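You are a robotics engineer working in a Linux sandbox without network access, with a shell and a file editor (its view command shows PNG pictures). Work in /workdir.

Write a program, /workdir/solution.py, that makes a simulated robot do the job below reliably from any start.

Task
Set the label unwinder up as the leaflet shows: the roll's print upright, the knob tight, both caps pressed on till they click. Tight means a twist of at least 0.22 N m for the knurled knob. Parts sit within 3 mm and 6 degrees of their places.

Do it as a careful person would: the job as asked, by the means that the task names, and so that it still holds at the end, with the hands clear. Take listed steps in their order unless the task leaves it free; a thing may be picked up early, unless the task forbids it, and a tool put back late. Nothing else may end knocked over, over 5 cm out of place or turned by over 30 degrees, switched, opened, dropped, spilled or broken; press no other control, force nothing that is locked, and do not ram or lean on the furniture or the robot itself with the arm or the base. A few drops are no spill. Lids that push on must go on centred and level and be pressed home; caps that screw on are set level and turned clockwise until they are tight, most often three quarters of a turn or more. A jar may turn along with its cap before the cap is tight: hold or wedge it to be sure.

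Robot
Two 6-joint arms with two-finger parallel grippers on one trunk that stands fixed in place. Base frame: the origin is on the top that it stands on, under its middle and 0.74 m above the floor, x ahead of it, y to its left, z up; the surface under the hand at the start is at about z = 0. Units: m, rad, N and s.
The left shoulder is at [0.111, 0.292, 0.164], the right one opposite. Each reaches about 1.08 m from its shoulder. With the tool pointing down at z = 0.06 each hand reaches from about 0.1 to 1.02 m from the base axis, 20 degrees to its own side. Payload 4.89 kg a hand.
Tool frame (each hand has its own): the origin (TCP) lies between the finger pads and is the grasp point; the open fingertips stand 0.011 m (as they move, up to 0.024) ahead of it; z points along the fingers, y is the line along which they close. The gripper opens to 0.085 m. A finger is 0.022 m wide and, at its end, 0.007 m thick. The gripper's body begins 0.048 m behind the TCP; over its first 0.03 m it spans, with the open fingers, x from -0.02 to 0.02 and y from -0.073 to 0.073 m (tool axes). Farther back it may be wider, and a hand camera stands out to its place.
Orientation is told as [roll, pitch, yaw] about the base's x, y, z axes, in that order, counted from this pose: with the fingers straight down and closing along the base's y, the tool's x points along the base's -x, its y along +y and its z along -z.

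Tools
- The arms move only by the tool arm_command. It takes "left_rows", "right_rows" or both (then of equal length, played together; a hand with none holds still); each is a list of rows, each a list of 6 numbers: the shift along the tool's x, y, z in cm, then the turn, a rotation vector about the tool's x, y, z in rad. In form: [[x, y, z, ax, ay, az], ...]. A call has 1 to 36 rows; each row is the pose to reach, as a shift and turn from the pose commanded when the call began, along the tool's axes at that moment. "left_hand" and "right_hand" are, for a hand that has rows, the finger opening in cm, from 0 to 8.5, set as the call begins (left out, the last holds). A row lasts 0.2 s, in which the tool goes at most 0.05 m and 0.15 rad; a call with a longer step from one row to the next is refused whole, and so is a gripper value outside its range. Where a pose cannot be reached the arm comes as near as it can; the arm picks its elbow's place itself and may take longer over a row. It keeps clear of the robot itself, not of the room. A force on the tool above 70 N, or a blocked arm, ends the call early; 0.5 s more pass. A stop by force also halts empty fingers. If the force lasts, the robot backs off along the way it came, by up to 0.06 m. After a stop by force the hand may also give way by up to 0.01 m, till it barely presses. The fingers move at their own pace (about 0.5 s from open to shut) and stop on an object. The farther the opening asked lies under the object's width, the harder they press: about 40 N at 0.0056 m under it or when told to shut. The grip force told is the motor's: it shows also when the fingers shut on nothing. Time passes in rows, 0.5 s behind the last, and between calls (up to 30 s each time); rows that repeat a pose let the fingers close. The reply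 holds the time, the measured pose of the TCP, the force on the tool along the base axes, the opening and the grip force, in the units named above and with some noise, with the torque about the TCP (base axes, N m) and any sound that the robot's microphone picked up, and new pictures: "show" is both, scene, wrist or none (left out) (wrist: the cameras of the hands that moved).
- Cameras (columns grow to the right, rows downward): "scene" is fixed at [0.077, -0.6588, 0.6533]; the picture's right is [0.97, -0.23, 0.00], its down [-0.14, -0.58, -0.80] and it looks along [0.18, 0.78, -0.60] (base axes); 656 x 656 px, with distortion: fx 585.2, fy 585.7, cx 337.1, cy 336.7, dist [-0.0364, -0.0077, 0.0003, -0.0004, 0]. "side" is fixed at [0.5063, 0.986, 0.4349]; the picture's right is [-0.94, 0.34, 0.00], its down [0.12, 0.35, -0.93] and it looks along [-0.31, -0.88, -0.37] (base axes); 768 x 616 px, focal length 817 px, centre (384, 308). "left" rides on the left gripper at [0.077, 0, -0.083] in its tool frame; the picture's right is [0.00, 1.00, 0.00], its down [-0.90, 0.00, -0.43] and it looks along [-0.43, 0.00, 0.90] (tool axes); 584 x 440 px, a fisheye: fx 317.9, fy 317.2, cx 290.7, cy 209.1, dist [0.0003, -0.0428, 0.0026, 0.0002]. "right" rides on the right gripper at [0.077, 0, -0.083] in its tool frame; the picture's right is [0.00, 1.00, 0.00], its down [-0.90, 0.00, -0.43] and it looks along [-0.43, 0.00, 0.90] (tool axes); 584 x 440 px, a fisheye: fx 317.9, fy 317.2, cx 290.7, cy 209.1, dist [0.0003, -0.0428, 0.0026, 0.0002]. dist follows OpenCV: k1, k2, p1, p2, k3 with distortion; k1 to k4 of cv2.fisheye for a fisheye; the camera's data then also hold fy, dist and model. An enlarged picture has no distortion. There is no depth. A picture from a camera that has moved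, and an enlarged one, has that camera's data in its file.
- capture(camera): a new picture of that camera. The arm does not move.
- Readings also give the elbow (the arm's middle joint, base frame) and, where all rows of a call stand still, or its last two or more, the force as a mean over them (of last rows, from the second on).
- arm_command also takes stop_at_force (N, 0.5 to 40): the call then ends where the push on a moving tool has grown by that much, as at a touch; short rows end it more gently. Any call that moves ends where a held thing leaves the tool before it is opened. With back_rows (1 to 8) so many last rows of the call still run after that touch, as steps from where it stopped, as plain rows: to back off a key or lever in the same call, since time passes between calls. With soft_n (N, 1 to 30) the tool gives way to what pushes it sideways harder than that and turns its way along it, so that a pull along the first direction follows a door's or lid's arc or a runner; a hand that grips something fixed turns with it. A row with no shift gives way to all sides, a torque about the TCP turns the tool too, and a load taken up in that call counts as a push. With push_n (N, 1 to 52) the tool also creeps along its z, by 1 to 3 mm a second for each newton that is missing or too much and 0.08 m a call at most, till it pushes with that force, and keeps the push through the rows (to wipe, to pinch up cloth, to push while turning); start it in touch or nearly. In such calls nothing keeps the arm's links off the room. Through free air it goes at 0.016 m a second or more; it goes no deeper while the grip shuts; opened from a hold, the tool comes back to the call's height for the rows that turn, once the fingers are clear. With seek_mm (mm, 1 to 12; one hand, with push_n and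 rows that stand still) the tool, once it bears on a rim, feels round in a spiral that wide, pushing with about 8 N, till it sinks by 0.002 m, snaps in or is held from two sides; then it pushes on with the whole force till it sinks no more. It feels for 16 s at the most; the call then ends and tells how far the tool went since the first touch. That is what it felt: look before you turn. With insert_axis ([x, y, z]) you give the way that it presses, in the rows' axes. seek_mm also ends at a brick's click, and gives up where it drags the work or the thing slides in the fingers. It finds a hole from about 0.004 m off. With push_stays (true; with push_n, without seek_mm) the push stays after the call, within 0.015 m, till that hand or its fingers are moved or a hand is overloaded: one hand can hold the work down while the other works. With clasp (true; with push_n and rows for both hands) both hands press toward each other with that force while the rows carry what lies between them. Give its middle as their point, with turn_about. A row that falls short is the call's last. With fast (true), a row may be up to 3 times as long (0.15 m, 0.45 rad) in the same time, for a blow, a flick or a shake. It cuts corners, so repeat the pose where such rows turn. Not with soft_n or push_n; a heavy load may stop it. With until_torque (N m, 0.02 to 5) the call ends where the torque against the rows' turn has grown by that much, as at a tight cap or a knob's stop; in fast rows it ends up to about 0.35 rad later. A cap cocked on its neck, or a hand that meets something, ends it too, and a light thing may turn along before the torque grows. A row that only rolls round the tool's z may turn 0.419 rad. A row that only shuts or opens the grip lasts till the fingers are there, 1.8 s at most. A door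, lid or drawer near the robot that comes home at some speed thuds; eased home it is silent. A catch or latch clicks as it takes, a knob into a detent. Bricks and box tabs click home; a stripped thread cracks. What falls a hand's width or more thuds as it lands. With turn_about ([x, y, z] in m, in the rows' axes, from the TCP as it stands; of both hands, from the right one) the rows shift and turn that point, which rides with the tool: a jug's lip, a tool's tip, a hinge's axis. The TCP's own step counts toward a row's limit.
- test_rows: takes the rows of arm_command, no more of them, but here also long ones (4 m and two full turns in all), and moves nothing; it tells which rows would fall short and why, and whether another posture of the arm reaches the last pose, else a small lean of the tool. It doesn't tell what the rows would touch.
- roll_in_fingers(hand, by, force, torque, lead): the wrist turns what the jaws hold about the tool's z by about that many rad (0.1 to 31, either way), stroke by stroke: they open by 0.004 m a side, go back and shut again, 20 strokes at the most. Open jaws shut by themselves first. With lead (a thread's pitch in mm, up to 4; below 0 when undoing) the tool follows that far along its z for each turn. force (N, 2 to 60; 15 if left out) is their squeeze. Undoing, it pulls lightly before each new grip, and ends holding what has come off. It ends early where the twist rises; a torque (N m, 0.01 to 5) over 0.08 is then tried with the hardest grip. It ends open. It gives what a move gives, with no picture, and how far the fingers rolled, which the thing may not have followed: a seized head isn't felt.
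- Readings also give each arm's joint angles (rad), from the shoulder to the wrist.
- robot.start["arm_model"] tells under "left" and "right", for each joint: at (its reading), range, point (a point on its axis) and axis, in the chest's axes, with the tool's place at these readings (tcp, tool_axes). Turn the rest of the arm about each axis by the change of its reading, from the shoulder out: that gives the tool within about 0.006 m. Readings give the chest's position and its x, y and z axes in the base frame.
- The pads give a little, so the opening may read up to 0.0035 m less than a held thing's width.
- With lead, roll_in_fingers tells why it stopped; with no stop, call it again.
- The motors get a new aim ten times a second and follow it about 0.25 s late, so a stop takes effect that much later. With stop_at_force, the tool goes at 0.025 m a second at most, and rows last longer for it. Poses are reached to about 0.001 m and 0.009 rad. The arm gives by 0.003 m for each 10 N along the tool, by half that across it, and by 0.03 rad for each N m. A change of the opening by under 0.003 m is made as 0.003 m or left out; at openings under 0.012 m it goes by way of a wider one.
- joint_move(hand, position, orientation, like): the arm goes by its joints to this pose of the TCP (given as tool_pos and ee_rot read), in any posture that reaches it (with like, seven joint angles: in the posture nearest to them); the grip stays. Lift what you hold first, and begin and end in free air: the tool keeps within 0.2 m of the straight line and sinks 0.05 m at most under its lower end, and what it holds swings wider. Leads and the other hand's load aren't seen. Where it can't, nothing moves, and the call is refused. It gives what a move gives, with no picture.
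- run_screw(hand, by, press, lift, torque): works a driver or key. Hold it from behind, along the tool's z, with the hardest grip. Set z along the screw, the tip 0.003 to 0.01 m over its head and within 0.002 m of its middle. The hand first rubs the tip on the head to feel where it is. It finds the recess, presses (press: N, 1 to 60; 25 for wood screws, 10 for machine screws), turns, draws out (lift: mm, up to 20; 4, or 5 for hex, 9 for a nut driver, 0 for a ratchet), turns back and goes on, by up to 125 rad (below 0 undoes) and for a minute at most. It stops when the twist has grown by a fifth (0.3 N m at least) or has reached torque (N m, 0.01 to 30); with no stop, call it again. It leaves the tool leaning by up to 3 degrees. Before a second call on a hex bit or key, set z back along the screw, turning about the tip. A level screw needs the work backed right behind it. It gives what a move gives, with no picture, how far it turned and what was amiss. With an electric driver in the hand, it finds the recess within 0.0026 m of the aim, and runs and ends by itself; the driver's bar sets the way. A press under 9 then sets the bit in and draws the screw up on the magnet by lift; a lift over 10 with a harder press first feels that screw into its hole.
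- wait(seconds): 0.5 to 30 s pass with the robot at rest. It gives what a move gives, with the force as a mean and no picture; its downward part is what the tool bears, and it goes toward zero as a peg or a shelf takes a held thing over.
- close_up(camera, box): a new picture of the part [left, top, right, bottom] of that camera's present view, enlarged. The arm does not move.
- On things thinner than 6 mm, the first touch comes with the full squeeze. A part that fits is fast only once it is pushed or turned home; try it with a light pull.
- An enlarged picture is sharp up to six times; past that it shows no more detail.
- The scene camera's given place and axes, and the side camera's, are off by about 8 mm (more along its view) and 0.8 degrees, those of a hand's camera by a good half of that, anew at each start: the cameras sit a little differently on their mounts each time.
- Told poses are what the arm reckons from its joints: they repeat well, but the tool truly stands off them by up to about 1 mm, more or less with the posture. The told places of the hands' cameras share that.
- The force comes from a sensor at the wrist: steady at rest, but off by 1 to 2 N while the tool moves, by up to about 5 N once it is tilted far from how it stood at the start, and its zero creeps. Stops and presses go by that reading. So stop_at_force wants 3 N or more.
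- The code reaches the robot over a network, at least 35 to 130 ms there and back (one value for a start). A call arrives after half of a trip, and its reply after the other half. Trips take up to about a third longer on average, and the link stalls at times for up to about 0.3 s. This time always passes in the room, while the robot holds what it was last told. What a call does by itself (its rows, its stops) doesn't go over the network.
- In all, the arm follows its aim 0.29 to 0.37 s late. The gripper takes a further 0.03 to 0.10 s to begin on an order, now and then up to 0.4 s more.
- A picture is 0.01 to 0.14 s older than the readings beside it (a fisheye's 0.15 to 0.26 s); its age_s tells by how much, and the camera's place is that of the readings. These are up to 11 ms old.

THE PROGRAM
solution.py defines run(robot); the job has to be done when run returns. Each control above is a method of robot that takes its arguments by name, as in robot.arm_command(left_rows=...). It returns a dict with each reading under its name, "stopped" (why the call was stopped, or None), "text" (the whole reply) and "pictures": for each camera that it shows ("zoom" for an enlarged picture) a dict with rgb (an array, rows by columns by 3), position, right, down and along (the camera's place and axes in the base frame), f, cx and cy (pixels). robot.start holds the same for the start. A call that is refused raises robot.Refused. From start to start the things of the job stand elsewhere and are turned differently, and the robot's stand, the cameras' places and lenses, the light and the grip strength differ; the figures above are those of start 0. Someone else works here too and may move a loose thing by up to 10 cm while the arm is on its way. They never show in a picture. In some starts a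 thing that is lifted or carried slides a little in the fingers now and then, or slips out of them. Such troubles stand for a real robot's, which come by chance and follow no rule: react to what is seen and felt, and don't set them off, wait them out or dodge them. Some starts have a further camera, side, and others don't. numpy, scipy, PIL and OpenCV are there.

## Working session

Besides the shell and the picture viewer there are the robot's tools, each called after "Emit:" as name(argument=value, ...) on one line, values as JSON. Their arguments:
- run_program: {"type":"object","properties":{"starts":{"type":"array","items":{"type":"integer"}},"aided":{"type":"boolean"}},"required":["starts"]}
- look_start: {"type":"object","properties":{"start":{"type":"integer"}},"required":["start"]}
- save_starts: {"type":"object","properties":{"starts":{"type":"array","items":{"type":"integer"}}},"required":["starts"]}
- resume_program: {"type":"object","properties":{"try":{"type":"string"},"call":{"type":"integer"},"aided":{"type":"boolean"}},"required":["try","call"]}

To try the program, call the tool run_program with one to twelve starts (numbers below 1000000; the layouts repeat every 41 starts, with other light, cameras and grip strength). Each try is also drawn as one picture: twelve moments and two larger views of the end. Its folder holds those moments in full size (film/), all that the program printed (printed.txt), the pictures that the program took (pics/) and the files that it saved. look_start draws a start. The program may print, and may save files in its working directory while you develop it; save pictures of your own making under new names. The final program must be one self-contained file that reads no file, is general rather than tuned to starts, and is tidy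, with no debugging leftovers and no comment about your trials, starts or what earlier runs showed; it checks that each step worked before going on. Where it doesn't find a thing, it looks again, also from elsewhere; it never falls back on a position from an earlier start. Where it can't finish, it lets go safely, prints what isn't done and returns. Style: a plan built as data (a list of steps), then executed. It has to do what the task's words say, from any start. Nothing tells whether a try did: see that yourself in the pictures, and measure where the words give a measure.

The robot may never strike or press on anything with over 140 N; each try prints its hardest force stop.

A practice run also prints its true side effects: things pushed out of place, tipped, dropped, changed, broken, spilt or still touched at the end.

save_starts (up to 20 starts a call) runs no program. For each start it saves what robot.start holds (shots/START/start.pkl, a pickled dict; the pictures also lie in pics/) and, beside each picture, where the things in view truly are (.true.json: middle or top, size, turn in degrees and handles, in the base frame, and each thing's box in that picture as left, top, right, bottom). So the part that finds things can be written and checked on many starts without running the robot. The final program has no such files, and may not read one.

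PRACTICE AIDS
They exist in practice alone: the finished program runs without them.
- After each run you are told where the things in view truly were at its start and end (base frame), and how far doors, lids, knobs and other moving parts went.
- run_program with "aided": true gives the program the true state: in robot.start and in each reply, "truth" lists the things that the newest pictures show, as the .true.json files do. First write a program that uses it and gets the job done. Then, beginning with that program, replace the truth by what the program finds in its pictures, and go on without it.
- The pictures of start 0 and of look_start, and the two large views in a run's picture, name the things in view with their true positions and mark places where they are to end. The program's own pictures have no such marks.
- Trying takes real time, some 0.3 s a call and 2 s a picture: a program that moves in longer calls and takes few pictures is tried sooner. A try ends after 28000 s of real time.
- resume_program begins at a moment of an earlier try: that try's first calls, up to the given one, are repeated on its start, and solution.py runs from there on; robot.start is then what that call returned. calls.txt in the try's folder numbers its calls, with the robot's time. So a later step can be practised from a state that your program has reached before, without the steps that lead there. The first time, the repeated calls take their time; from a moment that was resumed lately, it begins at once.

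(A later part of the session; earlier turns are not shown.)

```bash
cd /workdir && sed -n 1,520p solution.py
```

```text
"""Sets the label unwinder up as its leaflet shows.

The hand cameras find the base plate, the leaflet and the loose parts.  Each
hand's camera is calibrated on the base plate.  PLAN then lists the leaflet's
steps; each is done by the arm that has the most room, and is checked by touch,
sound and sight before the next begins.
"""
import contextlib
import itertools
from dataclasses import dataclass, field, replace

import cv2
import numpy as np
from scipy.ndimage import gaussian_filter1d, maximum_filter
from scipy.spatial.transform import Rotation

UP = np.array([0.0, 0.0, 1.0])


class Trouble(Exception):
    """A step did not work out; the message says what was seen or felt."""


class NoWay(Trouble):
    """An arm cannot get to a pose, and has not moved."""


def wrap(angle):
    return (angle + np.pi) % (2 * np.pi) - np.pi


def norm(v):
    return np.linalg.norm(v, axis=-1)


def unit(v):
    return v / (norm(v)[..., None] + 1e-12)


def heading(angle):
    """Level unit vectors at these angles from the base's x."""
    angle = np.asarray(angle, float)
    return np.stack([np.cos(angle), np.sin(angle), np.zeros_like(angle)], -1)


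def turn_z(angle):
    return Rotation.from_rotvec(angle * UP).as_matrix()


# ---------------------------------------------------------------- pictures

class View:
    """A picture and its camera; mount is the camera's shift and turn from where it is told to be."""

    def __init__(self, picture, mount=np.zeros(6)):
        self.picture = picture
        self.rgb = np.asarray(picture["rgb"], np.float32) if "rgb" in picture else None
        self.blind = None if self.rgb is None else np.zeros(self.rgb.shape[:2], np.uint8)
        self.remount(mount)

    def remount(self, mount):
        told = np.array([self.picture[key] for key in ("right", "down", "along")], float).T
        self.position = np.asarray(self.picture["position"], float) + told @ mount[:3]
        self.axes = told @ Rotation.from_rotvec(mount[3:]).as_matrix()
        return self

    def project(self, points):
        lens = self.picture
        x, y, z = np.moveaxis((np.asarray(points) - self.position) @ self.axes, -1, 0)
        if lens.get("model") == "fisheye":
            off_axis = np.hypot(x, y) + 1e-12
            angle = np.minimum(np.arctan2(off_axis, z), 1.3)
            scale = angle * np.polyval([*lens["dist"][::-1], 1], angle ** 2) / off_axis
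        else:
            scale = 1 / np.maximum(z, 1e-4)
        return np.stack([lens["f"] * x * scale + lens["cx"], lens.get("fy", lens["f"]) * y * scale + lens["cy"]], -1)

    def rays(self, pixels):
        lens = self.picture
        flat = (np.asarray(pixels, float) - [lens["cx"], lens["cy"]]) / [lens["f"], lens.get("fy", lens["f"])]
        if lens.get("model") == "fisheye":
            angles = np.linspace(0, 1.3, 200)
            angle = np.interp(norm(flat), angles * np.polyval([*lens["dist"][::-1], 1], angles ** 2), angles)
            flat = unit(flat) * np.tan(angle)[..., None]
        return unit(np.concatenate([flat, np.ones_like(flat[..., :1])], -1)) @ self.axes.T

    def blot(self, corners):
        """Leaves out the part of the picture that a solid with these corners covers."""
        outline = cv2.convexHull(np.clip(self.project(corners), -9999, 9999).round().astype(np.int32))
        cv2.fillConvexPoly(self.blind, outline, 1)

    def shows(self, pixels):
        inside = ((pixels >= 4) & (pixels <= np.array(self.rgb.shape[1::-1]) - 5)).all(-1)
        return inside & (self.sample(pixels, self.blind) == 0)

    def sample(self, pixels, image=None):
        """The picture's colours at an array of pixels with one or two axes."""
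        grid = np.clip(pixels, -9, 9999).astype(np.float32)
        grid = grid[None] if grid.ndim == 2 else grid
        image = self.rgb if image is None else image
        colours = cv2.remap(image, grid[..., 0], grid[..., 1], cv2.INTER_LINEAR, borderMode=cv2.BORDER_REPLICATE)
        return colours[0] if np.ndim(pixels) == 2 else colours


# ---------------------------------------------------------------- fitting shapes to edges
# A placing is [x, y, z, slant, tilt, yaw] of a thing's foot: it is turned by the yaw, then slanted
# about its own x and then tilted about its own y.

FAINTEST_EDGE = 0.12        # weaker steps in colour are taken for grain


def placing(x, y, z=0.0, yaw=0.0):
    return np.array([x, y, z, 0.0, 0.0, yaw])


def placing_axes(place):
    return Rotation.from_euler("ZXY", place[[5, 3, 4]]).as_matrix()


def placed(place, points):
    return np.asarray(points) @ placing_axes(place).T + place[:3]


def ring(radius, z, count=36, centre=(0.0, 0.0)):
    """Points on a level circle and the circle's direction at each."""
    angles = (np.arange(count) + 0.5) * 2 * np.pi / count
    return np.hstack([radius * heading(angles) + [*centre, z], heading(angles + np.pi / 2)])


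def line(start, end, count):
    """Points on a straight edge, short of its ends, and its direction at each."""
    start, end = np.array(start, float), np.array(end, float)
    points = start + ((np.arange(count) + 0.5) / count)[:, None] * (end - start)
    return np.hstack([points, np.tile(unit(end - start), (count, 1))])


@dataclass
class Shape:
    """The edges of a thing: level circles, mouths of bores, round rods with two flanks, boxes, sheets and lines."""
    rings: list = field(default_factory=list)       # x, y, radius, z, number of points
    mouths: list = field(default_factory=list)      # radius, z, 1 if it faces up or -1 if down
    rods: list = field(default_factory=list)        # x, y, radius, foot, top
    boxes: list = field(default_factory=list)       # x, half length, half width, foot, top
    sheets: list = field(default_factory=list)      # half thickness, corners [x, z] anticlockwise, yaw
    lines: list = field(default_factory=list)       # start, end, number of points
    sunk: float = -1.0                              # what lies under this height is hidden

    def edges(self, eye):
        """Points on the edges seen from the eye (in the thing's frame) with their directions."""
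        edges = [ring(radius, z, count, (x, y)) for x, y, radius, z, count in self.rings]
        edges += [ring(radius, z) for radius, z, way in self.mouths if way * unit(eye - z * UP)[2] > 0.25]
        edges += [line(*entry) for entry in self.lines]
        for x, y, radius, foot, top in self.rods:
            bearing = np.arctan2(eye[1] - y, eye[0] - x)
            spread = np.arccos(min(radius / (np.hypot(eye[0] - x, eye[1] - y) + 1e-9), 1))
            if top - foot > 0.008 and spread > 0.9:
                for flank in radius * heading([bearing - spread, bearing + spread]):
                    edges.append(line(flank + [x, y, foot], flank + [x, y, top], int((top - foot) / 0.006) + 2))
        for x, length, width, foot, top in self.boxes:
            corners = np.array([[x - length, -width, 0], [x + length, -width, 0],
                                [x + length, width, 0], [x - length, width, 0]])
            for start, end in zip(corners, np.roll(corners, -1, 0)):
                faces_eye = np.cross(end - start, UP) @ (eye - start) > 0
                z = foot if faces_eye and foot == 0 else top
                edges.append(line(start + z * UP, end + z * UP, int(np.sqrt(norm(end - start)) * 70)))
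        for half, corners, yaw in self.sheets:
            starts = np.insert(corners, 1, 0, axis=1) @ turn_z(yaw).T
            ends, across = np.roll(starts, -1, 0), half * heading(yaw + np.pi / 2)
            faces_eye = (np.cross(across, ends - starts) * (eye - starts)).sum(1) > 0
            edge_on = abs(unit(eye) @ across) < 0.3 * half
            for start, end, side, side_before in zip(starts, ends, faces_eye, np.roll(faces_eye, 1)):
                if edge_on and (side or side_before):
                    edges.append(line(start - 0.6 * across, start + 0.6 * across, 10))
                if norm(end - start) > 0.01:
                    edges += [line(start + way * across, end + way * across, 12)
                              for way in (-1, 1) if side or way * eye @ across > half ** 2]
        edges = np.vstack(edges)
        return edges[self.in_sight(edges[:, :3], eye) & (edges[:, 2] > self.sunk)]

    def in_sight(self, points, eye):
        """Which points no rod hides from the eye."""
        seen, run = np.ones(len(points), bool), eye - points
        for x, y, radius, foot, top in self.rods:
            start = points[:, :2] - [x, y]
            enters, leaves = np.sort(([[foot], [top]] - points[:, 2]) / (run[:, 2] + 1e-12), axis=0)
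            nearest = -(start * run[:, :2]).sum(1) / ((run[:, :2] ** 2).sum(1) + 1e-12)
            share = np.clip(nearest, np.maximum(enters, 0), leaves)
            seen &= (leaves < 1e-4) | (norm(start + share[:, None] * run[:, :2]) > radius - 0.0001)
        return seen

    def outline(self, view, place):
        edges = self.edges((view.position - place[:3]) @ placing_axes(place))
        return edges[view.shows(view.project(placed(place, edges[:, :3])))]


def edge_pixels(view, place, edges):
    """Where the edges lie in the picture, and their directions there."""
    pixels = view.project(placed(place, edges[:, :3]))
    return pixels, unit(view.project(placed(place, edges[:, :3] + 1e-4 * edges[:, 3:])) - pixels)


def nearest_edges(view, place, edges, reach):
    """The strongest step in colour across each edge within reach (m): found, its pixel, its normal."""
    pixels, along = edge_pixels(view, place, edges)
    across = along[:, ::-1] * [-1, 1]
    reach = max(reach * view.picture["f"] / norm(place[:3] - view.position), 1.5)
    offsets = np.arange(-int(2 * reach) - 6, int(2 * reach) + 7) / 2
    grid = pixels[:, None] + offsets[:, None] * across[:, None]
    profile = sum(view.sample(grid + shift * along[:, None]) for shift in (-2, -1, 0, 1, 2)) / 5
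    slope = norm(gaussian_filter1d(np.sqrt(profile + 8), 1.8, axis=1, order=1))
    peaks = ((slope[:, 1:-1] >= np.maximum(slope[:, :-2], FAINTEST_EDGE)) & (slope[:, 1:-1] > slope[:, 2:])
             & (np.abs(offsets[1:-1]) <= reach))
    merit = peaks * np.sqrt(slope[:, 1:-1]) * np.exp(-0.7 * (offsets[1:-1] / reach) ** 2)
    best, row = merit.argmax(1) + 1, np.arange(len(edges))
    before, at, after = slope[row, best - 1], slope[row, best], slope[row, best + 1]
    offset = offsets[best] + 0.25 * (after - before) / np.maximum(2 * at - before - after, 1e-9)
    return merit.max(1) > 0, pixels + offset[:, None] * across, across


def fit(shape, views, place, freedom, reaches, mount=None, mount_freedom=np.zeros(6)):
    """Fits a placing, and the camera's mount if it is left free, to the edges in the views.

    The freedoms tell how far each number may be off.  Gives the placing, the
    mount and the share of the shape's edges that were met.
    """
    guess = np.r_[place, np.zeros(6) if mount is None else mount]
    basis = np.diag(np.r_[freedom, mount_freedom])
    basis = basis[basis.any(1)]

    def misfits(values):
        if mount is not None:
            for view in views:
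                view.remount(values[6:])
        return np.concatenate([((view.project(placed(values[:6], points)) - pixels) * across).sum(1)
                               for view, points, pixels, across in matches])

    change = np.zeros(len(basis))
    for reach in reaches:
        values, matches, total = guess + change @ basis, [], 0
        for view in views:
            edges = shape.outline(view, values[:6])
            if len(edges) < 8:
                continue
            found, pixels, across = nearest_edges(view, values[:6], edges, reach)
            pixel_size = norm(values[:3] - view.position) / view.picture["f"]
            matches.append((view, edges[found, :3], pixels[found], across[found] * pixel_size))
            total += len(edges)
        if not matches:
            return guess[:6], guess[6:], 0.0
        gaps = misfits(values)
        slopes = np.array([misfits(values + 1e-3 * row) - gaps for row in basis]).T / 1e-3
        step = np.zeros(len(basis))
        for _ in range(8):
            weights = 1 / ((0.3 * reach) ** 2 + (gaps + slopes @ step) ** 2)
            step = -np.linalg.solve(slopes.T * weights @ slopes + np.eye(len(basis)),
                                    slopes.T * weights @ gaps + change)
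        change += step
        gaps = misfits(guess + change @ basis)
    values = guess + change @ basis
    return values[:6], values[6:], np.sum(np.abs(gaps) < 0.6 * reaches[-1]) / total


def best_fit(shape, view, starts, freedom, reach=0.003):
    """The best of the fits begun at several placings: its placing and the share of edges met."""
    reaches = [reach, 0.002, 0.001, 0.0005, 0.0003]
    place, _, met = max((fit(shape, [view], start, freedom, reaches) for start in starts), key=lambda entry: entry[2])
    return place, met


def apparent_shift(shape, view, before, after):
    """How far the shape's edges move across the view (m) between two placings."""
    points = shape.outline(view, before)[:, :3]
    pixels = norm(view.project(placed(after, points)) - view.project(placed(before, points)))
    return np.sqrt(np.mean(pixels ** 2)) * norm(before[:3] - view.position) / view.picture["f"]


# ---------------------------------------------------------------- the things

# The base plate's frame: x runs from the spindle's end to the slot's end.
SPINDLE, WHITE_PIN, BLUE_PIN, SLOT = (-0.065, 0.0), (0.06, -0.035), (0.03, 0.04), (0.112, 0.0)
PLATE_SPAN = np.array([0.135, 0.07])
PLATE_TOP, COLLAR_TOP, SLOT_TOP, PIN_TOP, SPINDLE_TOP = 0.01, 0.016, 0.026, 0.074, 0.094
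PLATE = Shape(
    rings=[(*SPINDLE, 0.0138, COLLAR_TOP, 40), (*SPINDLE, 0.003, SPINDLE_TOP, 16),
           *[(*pin, 0.0078, COLLAR_TOP, 24) for pin in (WHITE_PIN, BLUE_PIN)],
           *[(*pin, 0.0019, PIN_TOP, 10) for pin in (WHITE_PIN, BLUE_PIN)]],
    rods=[(*SPINDLE, 0.006, COLLAR_TOP, 0.082), *[(*pin, 0.004, COLLAR_TOP, 0.065) for pin in (WHITE_PIN, BLUE_PIN)]],
    boxes=[(0, 0.1348, 0.0698, 0, PLATE_TOP - 0.0005), (SLOT[0], 0.0092, 0.0371, PLATE_TOP, SLOT_TOP)])

LEAFLET_WIDTH, LEAFLET_HEIGHT, LEAFLET_LEAN = 0.42, 0.265, 0.49


def on_leaflet(left, up):
    return np.array([up * np.sin(LEAFLET_LEAN), left, up * np.cos(LEAFLET_LEAN)])


# The leaflet is known by its sheet's edges and its dark plan view with the red knob in it.
LEAFLET_KNOB = on_leaflet(-0.068, 0.048)
LEAFLET = Shape(lines=[(on_leaflet(*start), on_leaflet(*end), count) for start, end, count in [
    ((-0.167, 0.0125), (-0.0335, 0.0125), 20), ((-0.167, 0.0813), (-0.0335, 0.0813), 20),
    ((-0.167, 0.0125), (-0.167, 0.0813), 14), ((-0.0335, 0.0125), (-0.0335, 0.0813), 14),
    ((-0.21, 0), (0.21, 0), 20), ((-0.21, 0), (-0.21, 0.12), 6), ((0.21, 0), (0.21, 0.12), 6)]])


@dataclass
class Pattern:
    """How a thing looks from above: its rims and coloured patches, all at one height."""
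    level: float
    rims: np.ndarray
    patches: list           # colours and the points where they lie
    turns: float = 0.0      # the range of yaws in which it looks different
    coarse: int = 1         # how many times coarser than usual the search for it may be


@dataclass(eq=False)
class Kind:
    """A kind of part: how it looks, how big it is and where the fingers take it. They close along its y."""
    shape: Shape
    span: tuple             # half its size along x and y
    height: float
    width: float            # between the fingers
    tips: float             # the fingertips' height over its foot
    standing: Pattern
    lying: list             # how it may look when it has fallen
    rests: tuple = (0.0,)   # the tilts at which it stays put on the table
    reversible: bool = False
    foot: float = 0.0       # how high over the table it stands while loose
    fallen: "Kind" = None   # the same part as it is taken when it has fallen over
    most_askew: float = np.pi       # how far the fingers may slope against its axis
    sight_error: float = 0.003      # how far off its seat it may seem while it sits there
    slack: float = 0.02             # how much wider than it the fingers open
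    leeway: float = 0.0             # how far short of their gripping pose its support may hold the fingers up

    @property
    def radius(self):
        return max(self.span)

    @property
    def round(self):
        return self.span[0] == self.span[1]

    @property
    def flanged(self):
        return self.round and self.radius > self.width

    @property
    def rolls(self):
        return self.round and not self.flanged

    @property
    def waist(self):
        """The height of the middle of its bulk."""
        return 0.0015 if self.flanged else self.height / 2

    @property
    def balls(self):
        """Balls [x, y, z, radius] that fill it out if it is round, and else line its rim."""
        if not self.round:
            return [(*point, 0.001) for point in self.shape.edges(np.ones(3))[:, :3]]
        spread = heading(np.arange(8) * np.pi / 4)[:, :2] * (self.radius - 0.008)
        return [(x, y, z, 0.008) for x, y in spread for z in (0.008, self.height - 0.008)]

    @property
    def body(self):
        """Upright cylinders [x, y, radius, top] that enclose it."""
        if self.round:
            return [(0, 0, self.width / 2, self.height), (0, 0, self.radius, 0.003)]
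        return [(*share * np.array(self.span), 0.005, self.height) for share in np.linspace(-0.9, 0.9, 8)]

    def middle(self, place):
        return placed(place, self.waist * UP)

    def hull(self, place):
        """The points that span it."""
        if self.round:
            hull = np.vstack([radius * heading(YAWS) + z * UP for _, _, radius, top in self.body for z in (0, top)])
        else:
            hull = list(itertools.product(*np.outer(self.span, [-1, 1]), (0, self.height)))
        return placed(place, hull)

    def lowest(self, place):
        return self.hull(place)[:, 2].min()

    def resting(self, point, tilt, yaw):
        """Its placing with that tilt and yaw, lowest at the point's height and with its middle over it."""
        place = np.array([0, 0, 0, 0, tilt, yaw])
        return np.r_[point - [*self.middle(place)[:2], self.lowest(place)], place[3:]]

    def turned(self, place, turn):
        """The placing turned about the part's middle, by a rotation in its own axes."""
        axes = placing_axes(place) @ turn
        yaw, slant, tilt = Rotation.from_matrix(axes).as_euler("ZXY")
        return np.r_[self.middle(place) - self.waist * axes[:, 2], slant, tilt, yaw]

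    def retold(self, place):
        """The placings that look the same as this one and in which level jaws can take the part."""
        rises = placing_axes(place)[2]
        if self.round:
            turns = [turn_z(np.arctan2(rises[1], rises[0]) + yaw) for yaw in YAWS]
        else:
            normal = np.eye(3)[np.argmin(self.span)]
            turns = [Rotation.from_rotvec(quarter * np.pi / 2 * normal).as_matrix() @ turn_z(yaw)
                     for quarter in range(4) for yaw in (0, np.pi)]
        if self.reversible:
            turns += [turn @ UPSIDE_DOWN for turn in turns]
        places = [self.turned(place, turn) for turn in turns if abs(rises @ turn[:, 1]) < 0.2]
        least = min((abs(place[4]) for place in places), default=0)
        return [place for place in places if abs(place[4]) < least + 1]

    def retold_like(self, place, model):
        """Of the placings that look the same as this one, that which is turned most like the model."""
        return max(self.retold(place), key=lambda place: np.sum(placing_axes(place) * placing_axes(model)))

    def settled(self, place, level):
        """The placing made exact if the part plainly rests on a level support at that height."""
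        axes = placing_axes(place)
        for tilt in self.rests:
            off = abs(np.arccos(axes[2, 2]) - tilt) if self.round else norm(axes[2, 1:])
            if off < 0.07 and abs(self.lowest(place) - level) < 0.003:
                return self.resting(np.r_[self.middle(place)[:2], level], tilt, np.arctan2(axes[1, 2], axes[0, 2]))
        return place


def rings_at(*radii):
    return np.vstack([ring(radius, 0, 32) for radius in radii])


def rectangle(length, width, middle=0.0):
    corners = np.array([[-1, -1, 0], [1, -1, 0], [1, 1, 0], [-1, 1, 0]]) * [length / 2, width / 2, 0] + [middle, 0, 0]
    return np.vstack([line(start, end, int(norm(end - start) / 0.002) + 1)
                      for start, end in zip(corners, np.roll(corners, -1, 0))])


def on_its_side(length, width, colour):
    return [Pattern(width / 2, rectangle(length, width), [(colour, rectangle(0.6 * length, 0.6 * width))], np.pi)]


def leaning_flange(colour):
    rims = [rings_at(0.05) * np.tile([share, 1, 1], 2) for share in np.arange(0.25, 0.9, 0.125)]
    return [Pattern(np.sqrt(0.05 ** 2 - rim[:, 0].max() ** 2), rim, [(colour, 0.7 * rim)], np.pi, 2) for rim in rims]


def peel_edge(yaw):
    along, across = heading(yaw), 0.0017 * heading(yaw + np.pi / 2)
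    rims = np.vstack([line(side - 0.03 * along, side + 0.03 * along, 24) for side in (-across, across)])
    return Pattern(0.06, rims, [("orange", line(-0.028 * along, 0.028 * along, 24))], np.pi)


def turned_part(rings, mouths, rods):
    return Shape([(0, 0, radius, z, 40) for radius, z in rings], mouths, [(0, 0, *entry) for entry in rods])


def both_ends(mouths, height):
    return [entry for radius, depth in mouths for entry in ((radius, depth, -1), (radius, height - depth, 1))]


def roller(colour):
    shape = turned_part([(0.013, 0.0007), (0.013, 0.0493)], both_ends([(0.0058, 0), (0.00455, 0.0012)], 0.05),
                        [(0.013, 0.002, 0.048)])
    top = Pattern(0.049, rings_at(0.013, 0.0048), [(colour, rings_at(0.009)), ("hole", rings_at(0.0015))])
    return Kind(shape, (0.013, 0.013), 0.05, 0.026, 0.02, top, on_its_side(0.05, 0.026, colour), ANY_WAY[:2], True)


YAWS = np.arange(24) * np.pi / 12
UPSIDE_DOWN = np.diag([-1, 1, -1])
ANY_WAY = (0.0, np.pi / 2, np.pi)

HUB = Kind(turned_part([(0.05, 0.0027), (0.0105, 0.05)], [(0.0066, 0.0496, 1), (0.0066, 0, -1), (0.05, 0.0002, -1)],
                       [(0.0125, 0.003, 0.048), (0.05, 0.0004, 0.0026)]),
           (0.05, 0.05), 0.05, 0.025, 0.022, Pattern(0.003, rings_at(0.05), [("orange", rings_at(0.03, 0.043))]),
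           leaning_flange("orange"), most_askew=1.65)
COVER = Kind(turned_part([(0.05, 0.0027), (0.0157, 0.0175)], [(0.0066, 0.0175, 1)], [(0.016, 0.003, 0.017)]),
             (0.05, 0.05), 0.018, 0.032, 0.0055, Pattern(0.003, rings_at(0.05), [("black", rings_at(0.03, 0.043))]),
             leaning_flange("black"), most_askew=0.55)
ROLL = Kind(turned_part([(0.029, 0), (0.029, 0.046)], both_ends([(0.015, 0), (0.013, 0.0004)], 0.046),
                        [(0.029, 0.001, 0.045)]),
            (0.029, 0.029), 0.046, 0.058, 0.02,
            Pattern(0.046, rings_at(0.029, 0.0145),
                    [("white", rings_at(0.019, 0.025)), ("hole", rings_at(0.005, 0.01))]),
            [Pattern(0.029, rectangle(0.046, 0.058), [("leaf", rectangle(0.004, 0.04, -0.018))], 2 * np.pi)], ANY_WAY)
KNOB = Kind(turned_part([(0.0164, 0.017), (0.0164, 0.0053), (0.0095, 0)],
                        both_ends([(0.0052, 0), (0.0042, 0.001)], 0.017),
                        [(0.016, 0.0058, 0.015), (0.0095, 0.0015, 0.0058)]),
            (0.0165, 0.0165), 0.017, 0.033, 0.003, Pattern(0.017, rings_at(0.0165), [("red", rings_at(0.009, 0.013))]),
            on_its_side(0.012, 0.033, "red"), ANY_WAY, sight_error=0.004)
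CAP = Kind(turned_part([(0.008, 0.016), (0.01, 0.014), (0.01, 0.0002)], [(0.005, 0, -1)], [(0.01, 0.001, 0.0135)]),
           (0.01, 0.01), 0.016, 0.02, 0.003, Pattern(0.014, rings_at(0.01), [("green", rings_at(0.003, 0.007))]),
           on_its_side(0.016, 0.02, "green"), ANY_WAY)
WHITE_ROLLER, BLUE_ROLLER = roller("white"), roller("blue")

# The peel plate is taken by its faces from its stand, and by its edges when it lies flat.
PEEL_CORNERS = [(-0.028, 0), (0.028, 0), (0.03, 0.002), (0.03, 0.058), (0.028, 0.06), (-0.028, 0.06),
                (-0.03, 0.058), (-0.03, 0.002)]
PEEL_FACE = Pattern(0.003, rectangle(0.06, 0.06), [("orange", rectangle(0.035, 0.035))], np.pi / 2)
FLAT_PEEL_PLATE = Kind(Shape(sheets=[(0.0015, PEEL_CORNERS, np.pi / 2)]), (0.0015, 0.03), 0.06, 0.06, 0.03,
                       peel_edge(np.pi / 2), [PEEL_FACE], rests=(np.pi / 2,), sight_error=0.009, slack=0.008,
                       leeway=0.006)
PEEL_PLATE = Kind(Shape(sheets=[(0.0015, PEEL_CORNERS, 0)]), (0.03, 0.0015), 0.06, 0.003, 0.032,
                  peel_edge(0), [PEEL_FACE], rests=(), foot=0.006, fallen=FLAT_PEEL_PLATE, sight_error=0.009)
STAND = [(x, y, 0.012, 0.009) for x in np.linspace(-0.026, 0.026, 5) for y in (-0.01, 0.01)]


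# ---------------------------------------------------------------- finding things

HUES = {"orange": (41, 14, 0.35), "red": (0, 16, 0.3), "green": (143, 22, 0.28), "blue": (221, 14, 0.38),
        "leaf": (100, 30, 0.3)}


def table_tone(view):
    """The middling colour of the picture's upper half, which is mostly bare table."""
    return np.median(view.rgb[:len(view.rgb) // 2].reshape(-1, 3), axis=0)


def coloured(rgb, tone, name):
    """Which pixels have that colour, given the table's tone in the picture."""
    hue, saturation, value = np.moveaxis(cv2.cvtColor((rgb / tone).astype(np.float32), cv2.COLOR_RGB2HSV), -1, 0)
    if name in HUES:
        middle, spread, least = HUES[name]
        return (np.abs((hue - middle + 180) % 360 - 180) < spread) & (saturation > least) & (value > 0.2)
    if name == "white":
```

```bash
cd /workdir && sed -n 520,1010p solution.py
```

```text
    if name == "white":
        return (saturation < 0.22) & (value > 0.7)
    if name == "black":
        return (saturation < 0.33) & (value < 0.9)
    brightest = cv2.dilate(value, np.ones((13, 13), np.uint8))
    return (value < 0.8 * brightest) | (value < 0.5)


class Flat:
    """A picture laid onto the level plane at height z, round the place under its camera."""

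    def __init__(self, view, z, step):
        reach = 1.15 * (max(view.position[2], 0.21) - z)
        low = np.maximum(view.position[:2] - reach, [-0.09, -2])
        high = np.minimum(view.position[:2] + reach, [0.72, 2])
        self.grid = np.stack([*np.meshgrid(*[np.arange(a, b, step) for a, b in zip(low, high)], indexing="ij")], -1)
        pixels = view.project(np.dstack([self.grid, np.full(self.grid.shape[:2], z)]))
        self.step, self.tone = step, table_tone(view)
        self.seen = view.shows(pixels) & (norm(self.grid - view.position[:2]) < reach)
        self.rgb = view.sample(pixels)
        roots = cv2.GaussianBlur(np.sqrt(self.rgb + 8), (0, 0), 0.6)
        along_x, along_y = np.gradient(roots, axis=(0, 1))
        strength = ((along_x ** 2 + along_y ** 2).sum(-1) + 0.03) / np.maximum(self.seen, 1e-9)
        self.edges = [((along_x ** 2 - along_y ** 2).sum(-1) / strength).astype(np.float32),
                      (2 * (along_x * along_y).sum(-1) / strength).astype(np.float32)]

    def gather(self, image, points, weights=1.0):
        """The weighted mean of the image over a pattern of points, wherever the pattern is put."""
        half = int(np.abs(points[:, :2]).max() / self.step) + 1
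        kernel = np.zeros((2 * half + 1, 2 * half + 1), np.float32)
        np.add.at(kernel, tuple((np.round(points[:, :2] / self.step).astype(int) + half).T), weights / len(points))
        return cv2.filter2D(image, -1, kernel, borderType=cv2.BORDER_CONSTANT)

    def matches(self, rims, patches, yaws, least):
        """Places (score, x, y, yaw) where both the rims and the coloured patches show."""
        masks = [(coloured(self.rgb, self.tone, name) & self.seen).astype(np.float32) for name, _ in patches]
        scores = []
        for yaw in yaws:
            turn = turn_z(yaw).T
            doubled = 2 * (np.arctan2(rims[:, 4], rims[:, 3]) + yaw)
            score = -sum(self.gather(image, rims[:, :3] @ turn, part(doubled))
                         for image, part in zip(self.edges, (np.cos, np.sin)))
            for mask, (_, points) in zip(masks, patches):
                score *= self.gather(mask, points[:, :3] @ turn) ** 2
            scores.append(score)
        best, which = np.max(scores, 0), np.argmax(scores, 0)
        peaks = np.argwhere((best > least) & (best == maximum_filter(best, int(0.03 / self.step))))
        return sorted(((best[i, j], *self.grid[i, j], yaws[which[i, j]]) for i, j in peaks), reverse=True)[:8]


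def find_plate(views):
    """The base plate's rough placing, or None."""
    rims = rectangle(*2 * PLATE_SPAN)
    best = (0.35, None)
    for view in views:
        flat = Flat(view, PLATE_TOP, 0.004)
        for _, x, y, yaw in flat.matches(rims, [("black", 0.85 * rims)], np.arange(0, np.pi, 0.05), 0.3)[:2]:
            for half_turn in (0, np.pi):
                place, _, met = fit(PLATE, [view], placing(x, y, 0, wrap(yaw + half_turn)),
                                    [0.01, 0.01, 0.005, 0, 0, 0.05], [0.006, 0.004, 0.003, 0.002])
                best = max(best, (met, place * [1, 1, 0, 0, 0, 1]), key=lambda entry: entry[0])
    return best[1]


def find_leaflet(views):
    """The placing of the middle of the leaflet's foot edge, or None."""
    best = (0.6, None)
    for view in views:
        red = coloured(view.rgb, table_tone(view), "red").astype(np.uint8)
        _, _, sizes, middles = cv2.connectedComponentsWithStats(red)
        for pixel in middles[(sizes[:, 4] > 30) & (sizes[:, 4] < 2000)]:
            ray = view.rays(pixel)
            knob = view.position + ray * (LEAFLET_KNOB[2] - view.position[2]) / min(ray[2], -0.01)
            if not 0.35 < knob[0] < 0.75 or ray[2] > -0.6:
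                continue
            for yaw in np.arange(-0.4, 0.41, 0.1):
                start = placing(*(knob - turn_z(yaw) @ LEAFLET_KNOB)[:2], 0, yaw)
                place, _, met = fit(LEAFLET, [view], start, [0.01, 0.01, 0.006, 0, 0, 0.1], [0.008, 0.005, 0.003])
                best = max(best, (met, place * [1, 1, 0, 0, 0, 1]), key=lambda entry: entry[0])
    return best[1]


def sightings(view, pattern, foot=0.0):
    """Places (score, x, y, yaw) where the picture seems to show the pattern."""
    step = pattern.coarse * (0.0015 if view.position[2] > 0.3 else 0.001)
    yaws = np.arange(0, pattern.turns + 0.01, pattern.coarse * 0.08)
    return Flat(view, foot + pattern.level, step).matches(pattern.rims, pattern.patches, yaws, 0.15)


def likeliest(entries, least):
    """Of sightings in several pictures, those that stand for different places, the likeliest first."""
    groups = []
    for entry in sorted(entries, reverse=True):
        group = next((group for group in groups if norm(np.subtract(group[0], entry)[1:3]) < 0.018), None)
        if group:
            group.append(entry)
        elif entry[0] > least:
            groups.append([entry])
    return [group[0] for group in sorted(groups, key=lambda group: -sum(entry[0] ** 3 for entry in group[:3]))]


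def shows_colour(view, tone, pattern, place):
    """Whether the view shows a standing part's colour on its top, at that placing."""
    colour, points = pattern.patches[0]
    pixels = view.project(placed(place, points[:, :3] + pattern.level * UP))
    shown = view.shows(pixels)
    return np.sum(shown & coloured(view.sample(pixels[None]), tone, colour)[0]) > shown.sum() / 2


def print_reversed(views, place):
    """Whether the roll's green band shows at its upper end in that placing; it belongs at its foot."""
    lead = 0.0
    for view, (z, sign) in itertools.product(views, ((0.005, -1), (ROLL.height - 0.005, 1))):
        points = ring(ROLL.radius, z)[:, :3]
        eye = (view.position - place[:3]) @ placing_axes(place)
        pixels = view.project(placed(place, points))
        red, green, blue = view.sample(pixels).T
        shown = view.shows(pixels) & ROLL.shape.in_sight(points, eye)
        lead += sign * np.sum(shown & (green > 1.2 * np.maximum(red, blue)))
    return lead > 0


def fit_fallen(kind, views, point):
    """Fits a part that may lie any way near that point of its support: its placing and the share of edges met."""
    tilts = np.arange(0, kind.most_askew + 0.9 if kind.flanged else max([0.4, *kind.rests]) + 0.01, np.pi / 8)
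    starts = [kind.resting(point + kind.foot * UP, tilt, yaw)
              for tilt in tilts for yaw in (YAWS[:1] if kind.round and np.sin(tilt) < 0.1 else YAWS)]
    freedom = [0.01, 0.01, 0.006, 0.2, 0.2, 0.2]
    reaches = [0.014, 0.01] * kind.flanged + [0.007, 0.005, 0.003, 0.002]
    fits = sorted((fit(kind.shape, views, start, freedom, reaches) for start in starts), key=lambda entry: -entry[2])
    fits = [fit(kind.shape, views, place, freedom, [0.003, 0.002, 0.001, 0.0007, 0.0005]) for place, _, _ in fits[:12]]
    place, _, met = max(fits, key=lambda entry: entry[2])
    if kind is ROLL and print_reversed(views, place):
        place = kind.turned(place, UPSIDE_DOWN)
    return place, met


# ---------------------------------------------------------------- the arms' shape
# A pose is [x, y, z, yaw, lean]: the closing line stays level, and the fingers
# lean about it, toward the hand camera's side when lean is positive.

UPPER_ARM, FOREARM, WRIST_SIDE, WRIST_LINK, TOOL_LENGTH = 0.425, 0.392, 0.134, 0.1, 0.242
ELBOW_RANGE, ROLL_LIMIT = (0.2, 2.84), 2.95
CAMERA_PLACE = np.array([0.077, 0.0, -0.083])
FULL_OPEN = 0.085


def hand_axes(pose):
    """The base's axes turned by the pose's lean and yaw."""
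    pose = np.asarray(pose, float)
    ahead, side = heading(pose[..., 3]), heading(pose[..., 3] + np.pi / 2)
    cos, sin = np.cos(pose[..., 4:5]), np.sin(pose[..., 4:5])
    return np.stack([cos * ahead - sin * UP, side, cos * UP + sin * ahead], -1)


def tool_axes(pose):
    return hand_axes(pose) * [-1, 1, -1]


def shifted(pose, shift):
    return pose + [*shift, 0, 0]


def backed_off(pose, distance):
    """The pose drawn back along its fingers."""
    return shifted(pose, distance * hand_axes(pose)[:, 2])


def fingertip(opening):
    """How far the fingertips stand ahead of the TCP."""
    return 0.024 - 0.06 * (1 - np.sqrt(1 - ((opening / 2 - 0.0045) / 0.06) ** 2))


def rod(start, end, radius, count):
    """A row of balls [x, y, z, radius] from start to end."""
    share = np.linspace(0, 1, count)[:, None]
    start, end = np.asarray(start, float)[..., None, :], np.asarray(end, float)[..., None, :]
    centres = start + share * (end - start)
    return np.concatenate([centres, np.full(centres.shape[:-1] + (1,), radius)], -1)


def hand_balls(opening):
    """The gripper and its camera as balls in the tool frame."""
    half, tip = opening / 2, fingertip(opening)
    finger = np.array([*[[x, half + 0.003, tip - 0.003, 0.0035] for x in (-0.008, 0.008)],
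                       [0, half + 0.003, tip - 0.011, 0.011], [0, half + 0.009, tip - 0.028, 0.014],
                       [0, half + 0.014, tip - 0.046, 0.018], [0, 0.35 * half + 0.036, -0.066, 0.023]])
    body = [[0, 0, -0.087, 0.039], [0, 0, -0.12, 0.042], [0, 0, -0.155, 0.042],
            [-0.05, 0, -0.102, 0.026], [0.055, 0, -0.11, 0.016], [0.084, 0, -0.098, 0.026]]
    return np.vstack([finger, finger * [1, -1, 1, 1], body])


def hand_solids(opening):
    """The corners of the solids of the gripper that its own camera sees, in the tool frame."""
    half, tip = max(opening / 2, 0.0035), fingertip(opening)
    pad = list(itertools.product((-0.012, 0.012), (half - 0.0005, half + 0.009), (tip - 0.04, tip + 0.001)))
    link = [*itertools.product((-0.02, 0.02), (half + 0.003, half + 0.024), (tip - 0.036,)),
            *itertools.product((-0.02, 0.02), (0.7 * half + 0.003, 0.35 * half + 0.058), (-0.06,))]
    palm = list(itertools.product((-0.02, 0.02), (-0.04, 0.04), (-0.07, -0.054)))
    return [np.array(solid) * [1, side, 1] for solid in (pad, link, palm) for side in (-1, 1)]


def place_balls(balls, poses):
    """Balls given in the tool frame, in the base frame at each pose."""
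    centres = poses[:, None, :3] + np.einsum("nij,kj->nki", tool_axes(poses), balls[:, :3])
    return np.concatenate([centres, np.broadcast_to(balls[:, 3:], centres.shape[:2] + (1,))], -1)


def ball_gap(first, second):
    """The least gap between two sets of balls, for each pose."""
    apart = norm(first[..., :, None, :3] - second[..., None, :, :3])
    return (apart - first[..., :, None, 3] - second[..., None, :, 3]).min((-1, -2))


TRUNK = np.vstack([rod([0, 0, 0.02], [0, 0, 0.06], 0.042, 3),
                   rod([-0.08, -0.012, 0.092], [0.056, -0.012, 0.092], 0.02, 8),
                   rod([-0.08, 0.012, 0.092], [0.056, 0.012, 0.092], 0.02, 8),
                   rod([0, 0, 0.1], [-0.17, 0, 0.8], 0.028, 20),
                   rod([-0.15, 0, 0.8], [0, 0, 0.8], 0.12, 3)])
TRUNK_BAR = list(itertools.product((-0.1, 0.075), (-0.032, 0.032), (0.085, 0.1)))       # it stands out over the table


def arm_shape(shoulder, poses):
    """Elbow-up posture at each pose: (reached, balls near the shoulder, balls near the wrist)."""
    side = -np.sign(shoulder[1])
    axes = tool_axes(poses)
    along = axes[..., 2]
    wrist = poses[:, :3] - TOOL_LENGTH * along
    to_wrist = wrist - shoulder
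    out_squared = norm(to_wrist[:, :2]) ** 2 - WRIST_SIDE ** 2
    out = np.sqrt(np.maximum(out_squared, 1e-6))
    swing = np.arctan2(to_wrist[:, 1], to_wrist[:, 0]) - side * np.arctan2(WRIST_SIDE, out)
    ahead, across = heading(swing), side * heading(swing + np.pi / 2)
    link = unit(side * np.cross(along, across))
    forearm_end = wrist - WRIST_LINK * link - WRIST_SIDE * across
    reach, rise = ((forearm_end - shoulder) * ahead).sum(1), forearm_end[:, 2] - shoulder[2]
    cos_bend = (reach ** 2 + rise ** 2 - UPPER_ARM ** 2 - FOREARM ** 2) / (2 * UPPER_ARM * FOREARM)
    bend = np.arccos(np.clip(cos_bend, -1, 1))
    lift = np.arctan2(reach, rise) - np.arctan2(FOREARM * np.sin(bend), UPPER_ARM + FOREARM * np.cos(bend))
    elbow = shoulder + UPPER_ARM * (np.sin(lift)[:, None] * ahead + np.cos(lift)[:, None] * UP)
    roll = np.arctan2((axes[..., 1] * link).sum(1), -(axes[..., 0] * link).sum(1))
    roll += 2 * np.pi * np.round((swing - poses[:, 3] - roll) / (2 * np.pi))
    reached = ((out_squared > 0.003) & (bend > ELBOW_RANGE[0]) & (bend < ELBOW_RANGE[1])
               & (np.abs(roll) < ROLL_LIMIT) & (np.abs(swing) < 2.93) & (lift > -1.5))
    column = shoulder + 0 * ahead
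    near = np.concatenate([
        rod(column * [1, 1, 0], column * [1, 1, 0.1], 0.078, 2),
        rod(column * [1, 1, 0.4], column + 0.01 * UP, 0.064, 4),
        rod(column + 0.05 * across, column + 0.155 * across, 0.064, 4),
        rod(column + 0.138 * across, elbow + 0.138 * across, 0.055, 11),
        rod(elbow + 0.155 * across, elbow + 0.01 * across, 0.064, 4)], 1)
    far = np.concatenate([
        rod(elbow + 0.007 * across, forearm_end + 0.007 * across, 0.047, 11),
        rod(forearm_end - 0.02 * across, forearm_end + 0.09 * across, 0.046, 4),
        rod(wrist - 0.125 * link, wrist - 0.04 * link, 0.046, 3),
        rod(wrist - 0.025 * along, wrist + 0.06 * along, 0.046, 3)], 1)
    return reached, near, far


# ---------------------------------------------------------------- moving

TRAVEL_FLOOR = 0.08         # hand and load travel this far above the table, over any loose part
OWN_MARGIN = 0.018          # the robot keeps an arm this far from its own links
BENCH_HALF_WIDTH = 0.52     # the job's parts lie within this of the base plate, in y
NEXT_STATION = 0.34         # this far past the base plate's middle, only the fingers may come low
NO_LOAD = np.zeros((0, 4))


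class Room:
    """What the arms have to keep clear of."""

    def __init__(self):
        self.posts = {}         # name -> upright cylinders [x, y, radius, height]
        self.leaflet = None     # the placing of the middle of its foot edge
        self.plate = None       # the base plate's placing

    def add(self, name, place, body):
        """Notes a thing by the cylinders [x, y, radius, top] of its body."""
        self.posts.setdefault(name, []).extend([*placed(place, [x, y, 0])[:2], radius, place[2] + top]
                                               for x, y, radius, top in body)

    def mark(self, name, place, body):
        """Notes a thing anew; with no place it is gone."""
        self.posts[name] = []
        if place is not None:
            self.add(name, place, body)

    def leaflet_gap(self, points):
        if self.leaflet is None:
            return np.minimum(np.maximum(0.42 - points[..., 0], points[..., 2] - LEAFLET_HEIGHT), 0.9)
        local = (points - self.leaflet[:3]) @ placing_axes(self.leaflet)
        face = local @ [-np.cos(LEAFLET_LEAN), 0, np.sin(LEAFLET_LEAN)]
        front = np.maximum(face, np.maximum(local[..., 2] - LEAFLET_HEIGHT, -local[..., 0]))
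        side = np.abs(local[..., 1]) - LEAFLET_WIDTH / 2 - 0.01
        return np.where((front > 0) & (side > 0), np.hypot(front, side), np.maximum(front, side))

    def plate_gap(self, points):
        if self.plate is None:
            return np.ones(points.shape[:-1])
        local = (points - self.plate[:3]) @ placing_axes(self.plate)
        beyond = np.concatenate([np.abs(local[..., :2]) - PLATE_SPAN, local[..., 2:] - PLATE_TOP], -1)
        return norm(np.maximum(beyond, 0)) + np.minimum(beyond.max(-1), 0)

    def gap(self, balls, ignore=()):
        """The least gap between the balls and the room, for each pose."""
        centres = balls[..., :3]
        gap = np.min([self.leaflet_gap(centres), self.plate_gap(centres), 0.74 - centres[..., 0]], 0)
        if self.plate is not None:
            next_door = ((centres - self.plate[:3]) @ heading(self.plate[5]) > NEXT_STATION) & (balls[..., 3] > 0.024)
            gap = np.where(next_door, np.minimum(gap, centres[..., 2] - 0.06), gap)
        posts = [post for name, rows in self.posts.items() if name not in ignore for post in rows]
        if posts:
            posts = np.array(posts)
            beside = norm(centres[..., None, :2] - posts[:, :2]) - posts[:, 2]
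            above = centres[..., None, 2] - posts[:, 3]
            gap = np.minimum(gap, np.where((beside > 0) & (above > 0), np.hypot(beside, above),
                                           np.maximum(beside, above)).min(-1))
        return (gap - balls[..., 3]).min(-1)


def straight(start, end, count=12):
    return np.linspace(start, end, count)


class Rig:
    """The robot, its newest readings and the room round it."""

    def __init__(self, robot):
        self.robot, self.reply, self.room = robot, robot.start, Room()
        self.sounds = []
        self.arms = self.right, self.left = Arm(self, "right"), Arm(self, "left")
        self.left.other, self.right.other = self.right, self.left

    def call(self, tool, **arguments):
        try:
            reply = getattr(self.robot, tool)(**arguments)
        except self.robot.Refused as refusal:
            raise Trouble(f"{tool} was refused: {refusal}") from refusal
        if "left_tool_pos" in reply:
            self.reply = reply
        self.sounds += str(reply.get("heard", "")).replace(",", " ").split()
        return reply


class Arm:
    """One arm with its gripper and camera."""

    def __init__(self, rig, name):
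        start = rig.robot.start
        self.rig, self.name, self.other = rig, name, None
        self.shoulder = np.add(start["arm_model"][name]["point"][0], start["chest position"])
        self.side = -np.sign(self.shoulder[1])
        self.lens = {key: value for key, value in start["pictures"][name].items() if key != "rgb"}
        self.picture_size = np.array(start["pictures"][name]["rgb"].shape[1::-1])
        self.lens_axes = self.axes.T @ View(self.lens).axes
        self.mount, self.plate = np.zeros(6), None      # the base plate as this arm reckons it
        self.tones = [table_tone(View(start["pictures"][name]))]
        self.hold = None
        self.rest = np.array([*(self.shoulder + 0.27 * heading(-2.15 * self.side))[:2], 0.68, -2.0 * self.side, 0])

    def read(self, key):
        return np.array(self.rig.reply[f"{self.name}_{key}"], float)

    @property
    def axes(self):
        return Rotation.from_euler("xyz", self.read("ee_rot")).as_matrix() * [-1, 1, -1]

    @property
    def pose(self):
        axes, joints = self.axes, self.read("joint angles")
        yaw = np.arctan2(-axes[0, 1], axes[1, 1])
        by_joints = self.side * (joints[0] - joints[6])
        lean = np.arctan2(-axes[:, 2] @ heading(yaw), -axes[2, 2])
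        return np.array([*self.read("tool_pos"), by_joints + wrap(yaw - by_joints), lean])

    @property
    def opening(self):
        return float(self.read("width"))

    @property
    def load(self):
        return self.hold.balls if self.hold else NO_LOAD

    def bearing(self, point):
        return np.arctan2(point[1] - self.shoulder[1], point[0] - self.shoulder[0])

    def easy_yaw(self, point):
        """The yaw at that point which has the wrist in the middle of its range."""
        return self.bearing(point) - 0.35 * self.side

    def pose_at(self, point, yaw, lean=0.0):
        """The pose with that yaw which the wrist can turn to."""
        return np.array([*point, self.easy_yaw(point) + wrap(yaw - self.easy_yaw(point)), lean])

    def balls(self, pose):
        _, near, far = arm_shape(self.shoulder, pose[None])
        return np.vstack([near[0], far[0], place_balls(hand_balls(FULL_OPEN), pose[None])[0]])

    def clearance(self, poses, opening=FULL_OPEN, load=NO_LOAD, ignore=(), floor=None, alone=False):
        """The least gap to the robot itself and to the room at each pose; -1 where out of reach."""
        poses = np.atleast_2d(poses)
        reached, near, far = arm_shape(self.shoulder, poses)
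        hand = place_balls(np.vstack([hand_balls(opening), load]), poses)
        moving = np.concatenate([near[:, 6:], far, hand], 1)
        others = np.vstack([TRUNK, self.other.balls(self.other.rest if alone else self.other.pose)])
        gaps = [ball_gap(moving, others), ball_gap(np.concatenate([far[:, 9:], hand], 1), near) - OWN_MARGIN,
                self.rig.room.gap(moving, ignore),
                np.where(moving[..., 3] > 0.015, moving[..., 2] - moving[..., 3], 1).min(1)]     # all but fingertips
        if floor is not None:
            gaps.append((hand[..., 2] - hand[..., 3]).min(1) - floor + 0.02)
        return np.where(reached, np.min(gaps, 0), -1.0)

    def arc(self, start, end):
        """Poses from start to end, swinging round the arm's own column."""
        ends = np.array([start, end])
        offset = ends[:, :2] - self.shoulder[:2]
        ends[:, 0], ends[:, 1] = np.arctan2(offset[:, 1], offset[:, 0]), norm(offset)
        poses = straight(*ends, 4 + int(40 * norm(end[:3] - start[:3]) + 8 * norm(end[3:] - start[3:])))
        poses[:, :2] = self.shoulder[:2] + poses[:, 1:2] * heading(poses[:, 0])[:, :2]
        return poses

    def routes(self, goal, floor):
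        """Clear paths to the goal, the plain ones first."""
        start, opening = self.pose, self.opening

        def gaps(poses):
            return self.clearance(poses, opening, self.load, floor=floor)

        wanted = min(0.012, gaps([start, goal]).min() - 0.002)
        rng = np.random.default_rng(0)
        for trial in range(250):
            spread = min(trial / 40, 1.5) * np.array([0.12, 0.12, 0.12, 0.6, 0.1])
            shares = [[], [0.5], [0.0, 1.0], [0.3, 0.7]][1 + trial % 3 if trial else 0]
            stops = [start + share * (goal - start) + rng.normal(size=5) * spread for share in shares]
            for stop in stops:
                stop[2] = max(stop[2], start[2], goal[2])
            stops = [start, *stops, goal]
            if gaps(stops).min() >= wanted:
                path = np.vstack([self.arc(a, b) for a, b in zip(stops, stops[1:])])
                if gaps(path).min() >= wanted:
                    yield path

    def rows(self, poses):
        here, axes = self.read("tool_pos"), self.axes
        turns = Rotation.from_matrix(axes.T @ tool_axes(poses)).as_rotvec()
        for before, turn in zip(turns, turns[1:]):
            if norm(turn - before) > np.pi:         # past half a turn
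                turn -= 2 * np.pi * unit(turn)
        return np.hstack([(poses[:, :3] - here) @ axes * 100, turns]).tolist()

    def reaches(self, path, onward=()):
        """Asks the robot whether it can follow the path and go on to further poses."""
        picks = np.linspace(0, len(path) - 1, min(len(path), 33)).round().astype(int)
        reply = self.rig.call("test_rows", **{f"{self.name}_rows": self.rows(np.array([*path[picks], *onward]))})
        return "fall short" not in reply["text"]

    def command(self, poses, opening=None, **options):
        if opening is not None:
            options[f"{self.name}_hand"] = 100 * float(np.clip(opening, 0, FULL_OPEN))
        return self.rig.call("arm_command", **{f"{self.name}_rows": self.rows(np.array(poses))}, **options)

    def follow(self, path, step=0.035):
        """Moves along the path through free air, gently at both ends."""
        moves = np.diff(path, axis=0)
        effort = np.r_[0, np.cumsum(np.maximum(norm(moves[:, :3]) / step, norm(moves[:, 3:]) / 0.12) + 1e-9)]
        count = int(effort[-1]) + 3
        speed = np.minimum(1, np.minimum(np.arange(count) + 0.7, count - 0.3 - np.arange(count)) / 2)
        marks = np.cumsum(speed) / speed.sum() * effort[-1]
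        poses = np.array([np.interp(marks, effort, column) for column in path.T]).T
        for part in np.array_split(poses, 1 + len(poses) // 25):
            stopped = self.command([*part, part[-1]])["stopped"]
            if stopped:
                raise Trouble(f"the {self.name} arm was stopped on its way: {stopped}")
        if norm(self.pose[:3] - path[-1, :3]) > 0.015:
            raise Trouble(f"the {self.name} arm fell short of its pose")

    def probe(self, goal, force):
        """Moves slowly and straight to the goal; tells whether it met that force on the way."""
        count = min(int(norm(goal[:3] - self.pose[:3]) / 0.005) + 1, 35)
        return bool(self.command([*straight(self.pose, goal, count + 1)[1:], goal], stop_at_force=force)["stopped"])

    def move(self, *stops):
        self.follow(np.array([self.pose, *stops]), step=0.025)

    def travel(self, goal, floor, onward=()):
        if self.clearance(goal, self.opening, self.load)[0] > -0.005:
            for path in itertools.islice(self.routes(goal, floor), 5):
                if self.reaches(path, onward):
                    self.follow(path)
                    return
        raise NoWay(f"the {self.name} arm finds no clear way")
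```

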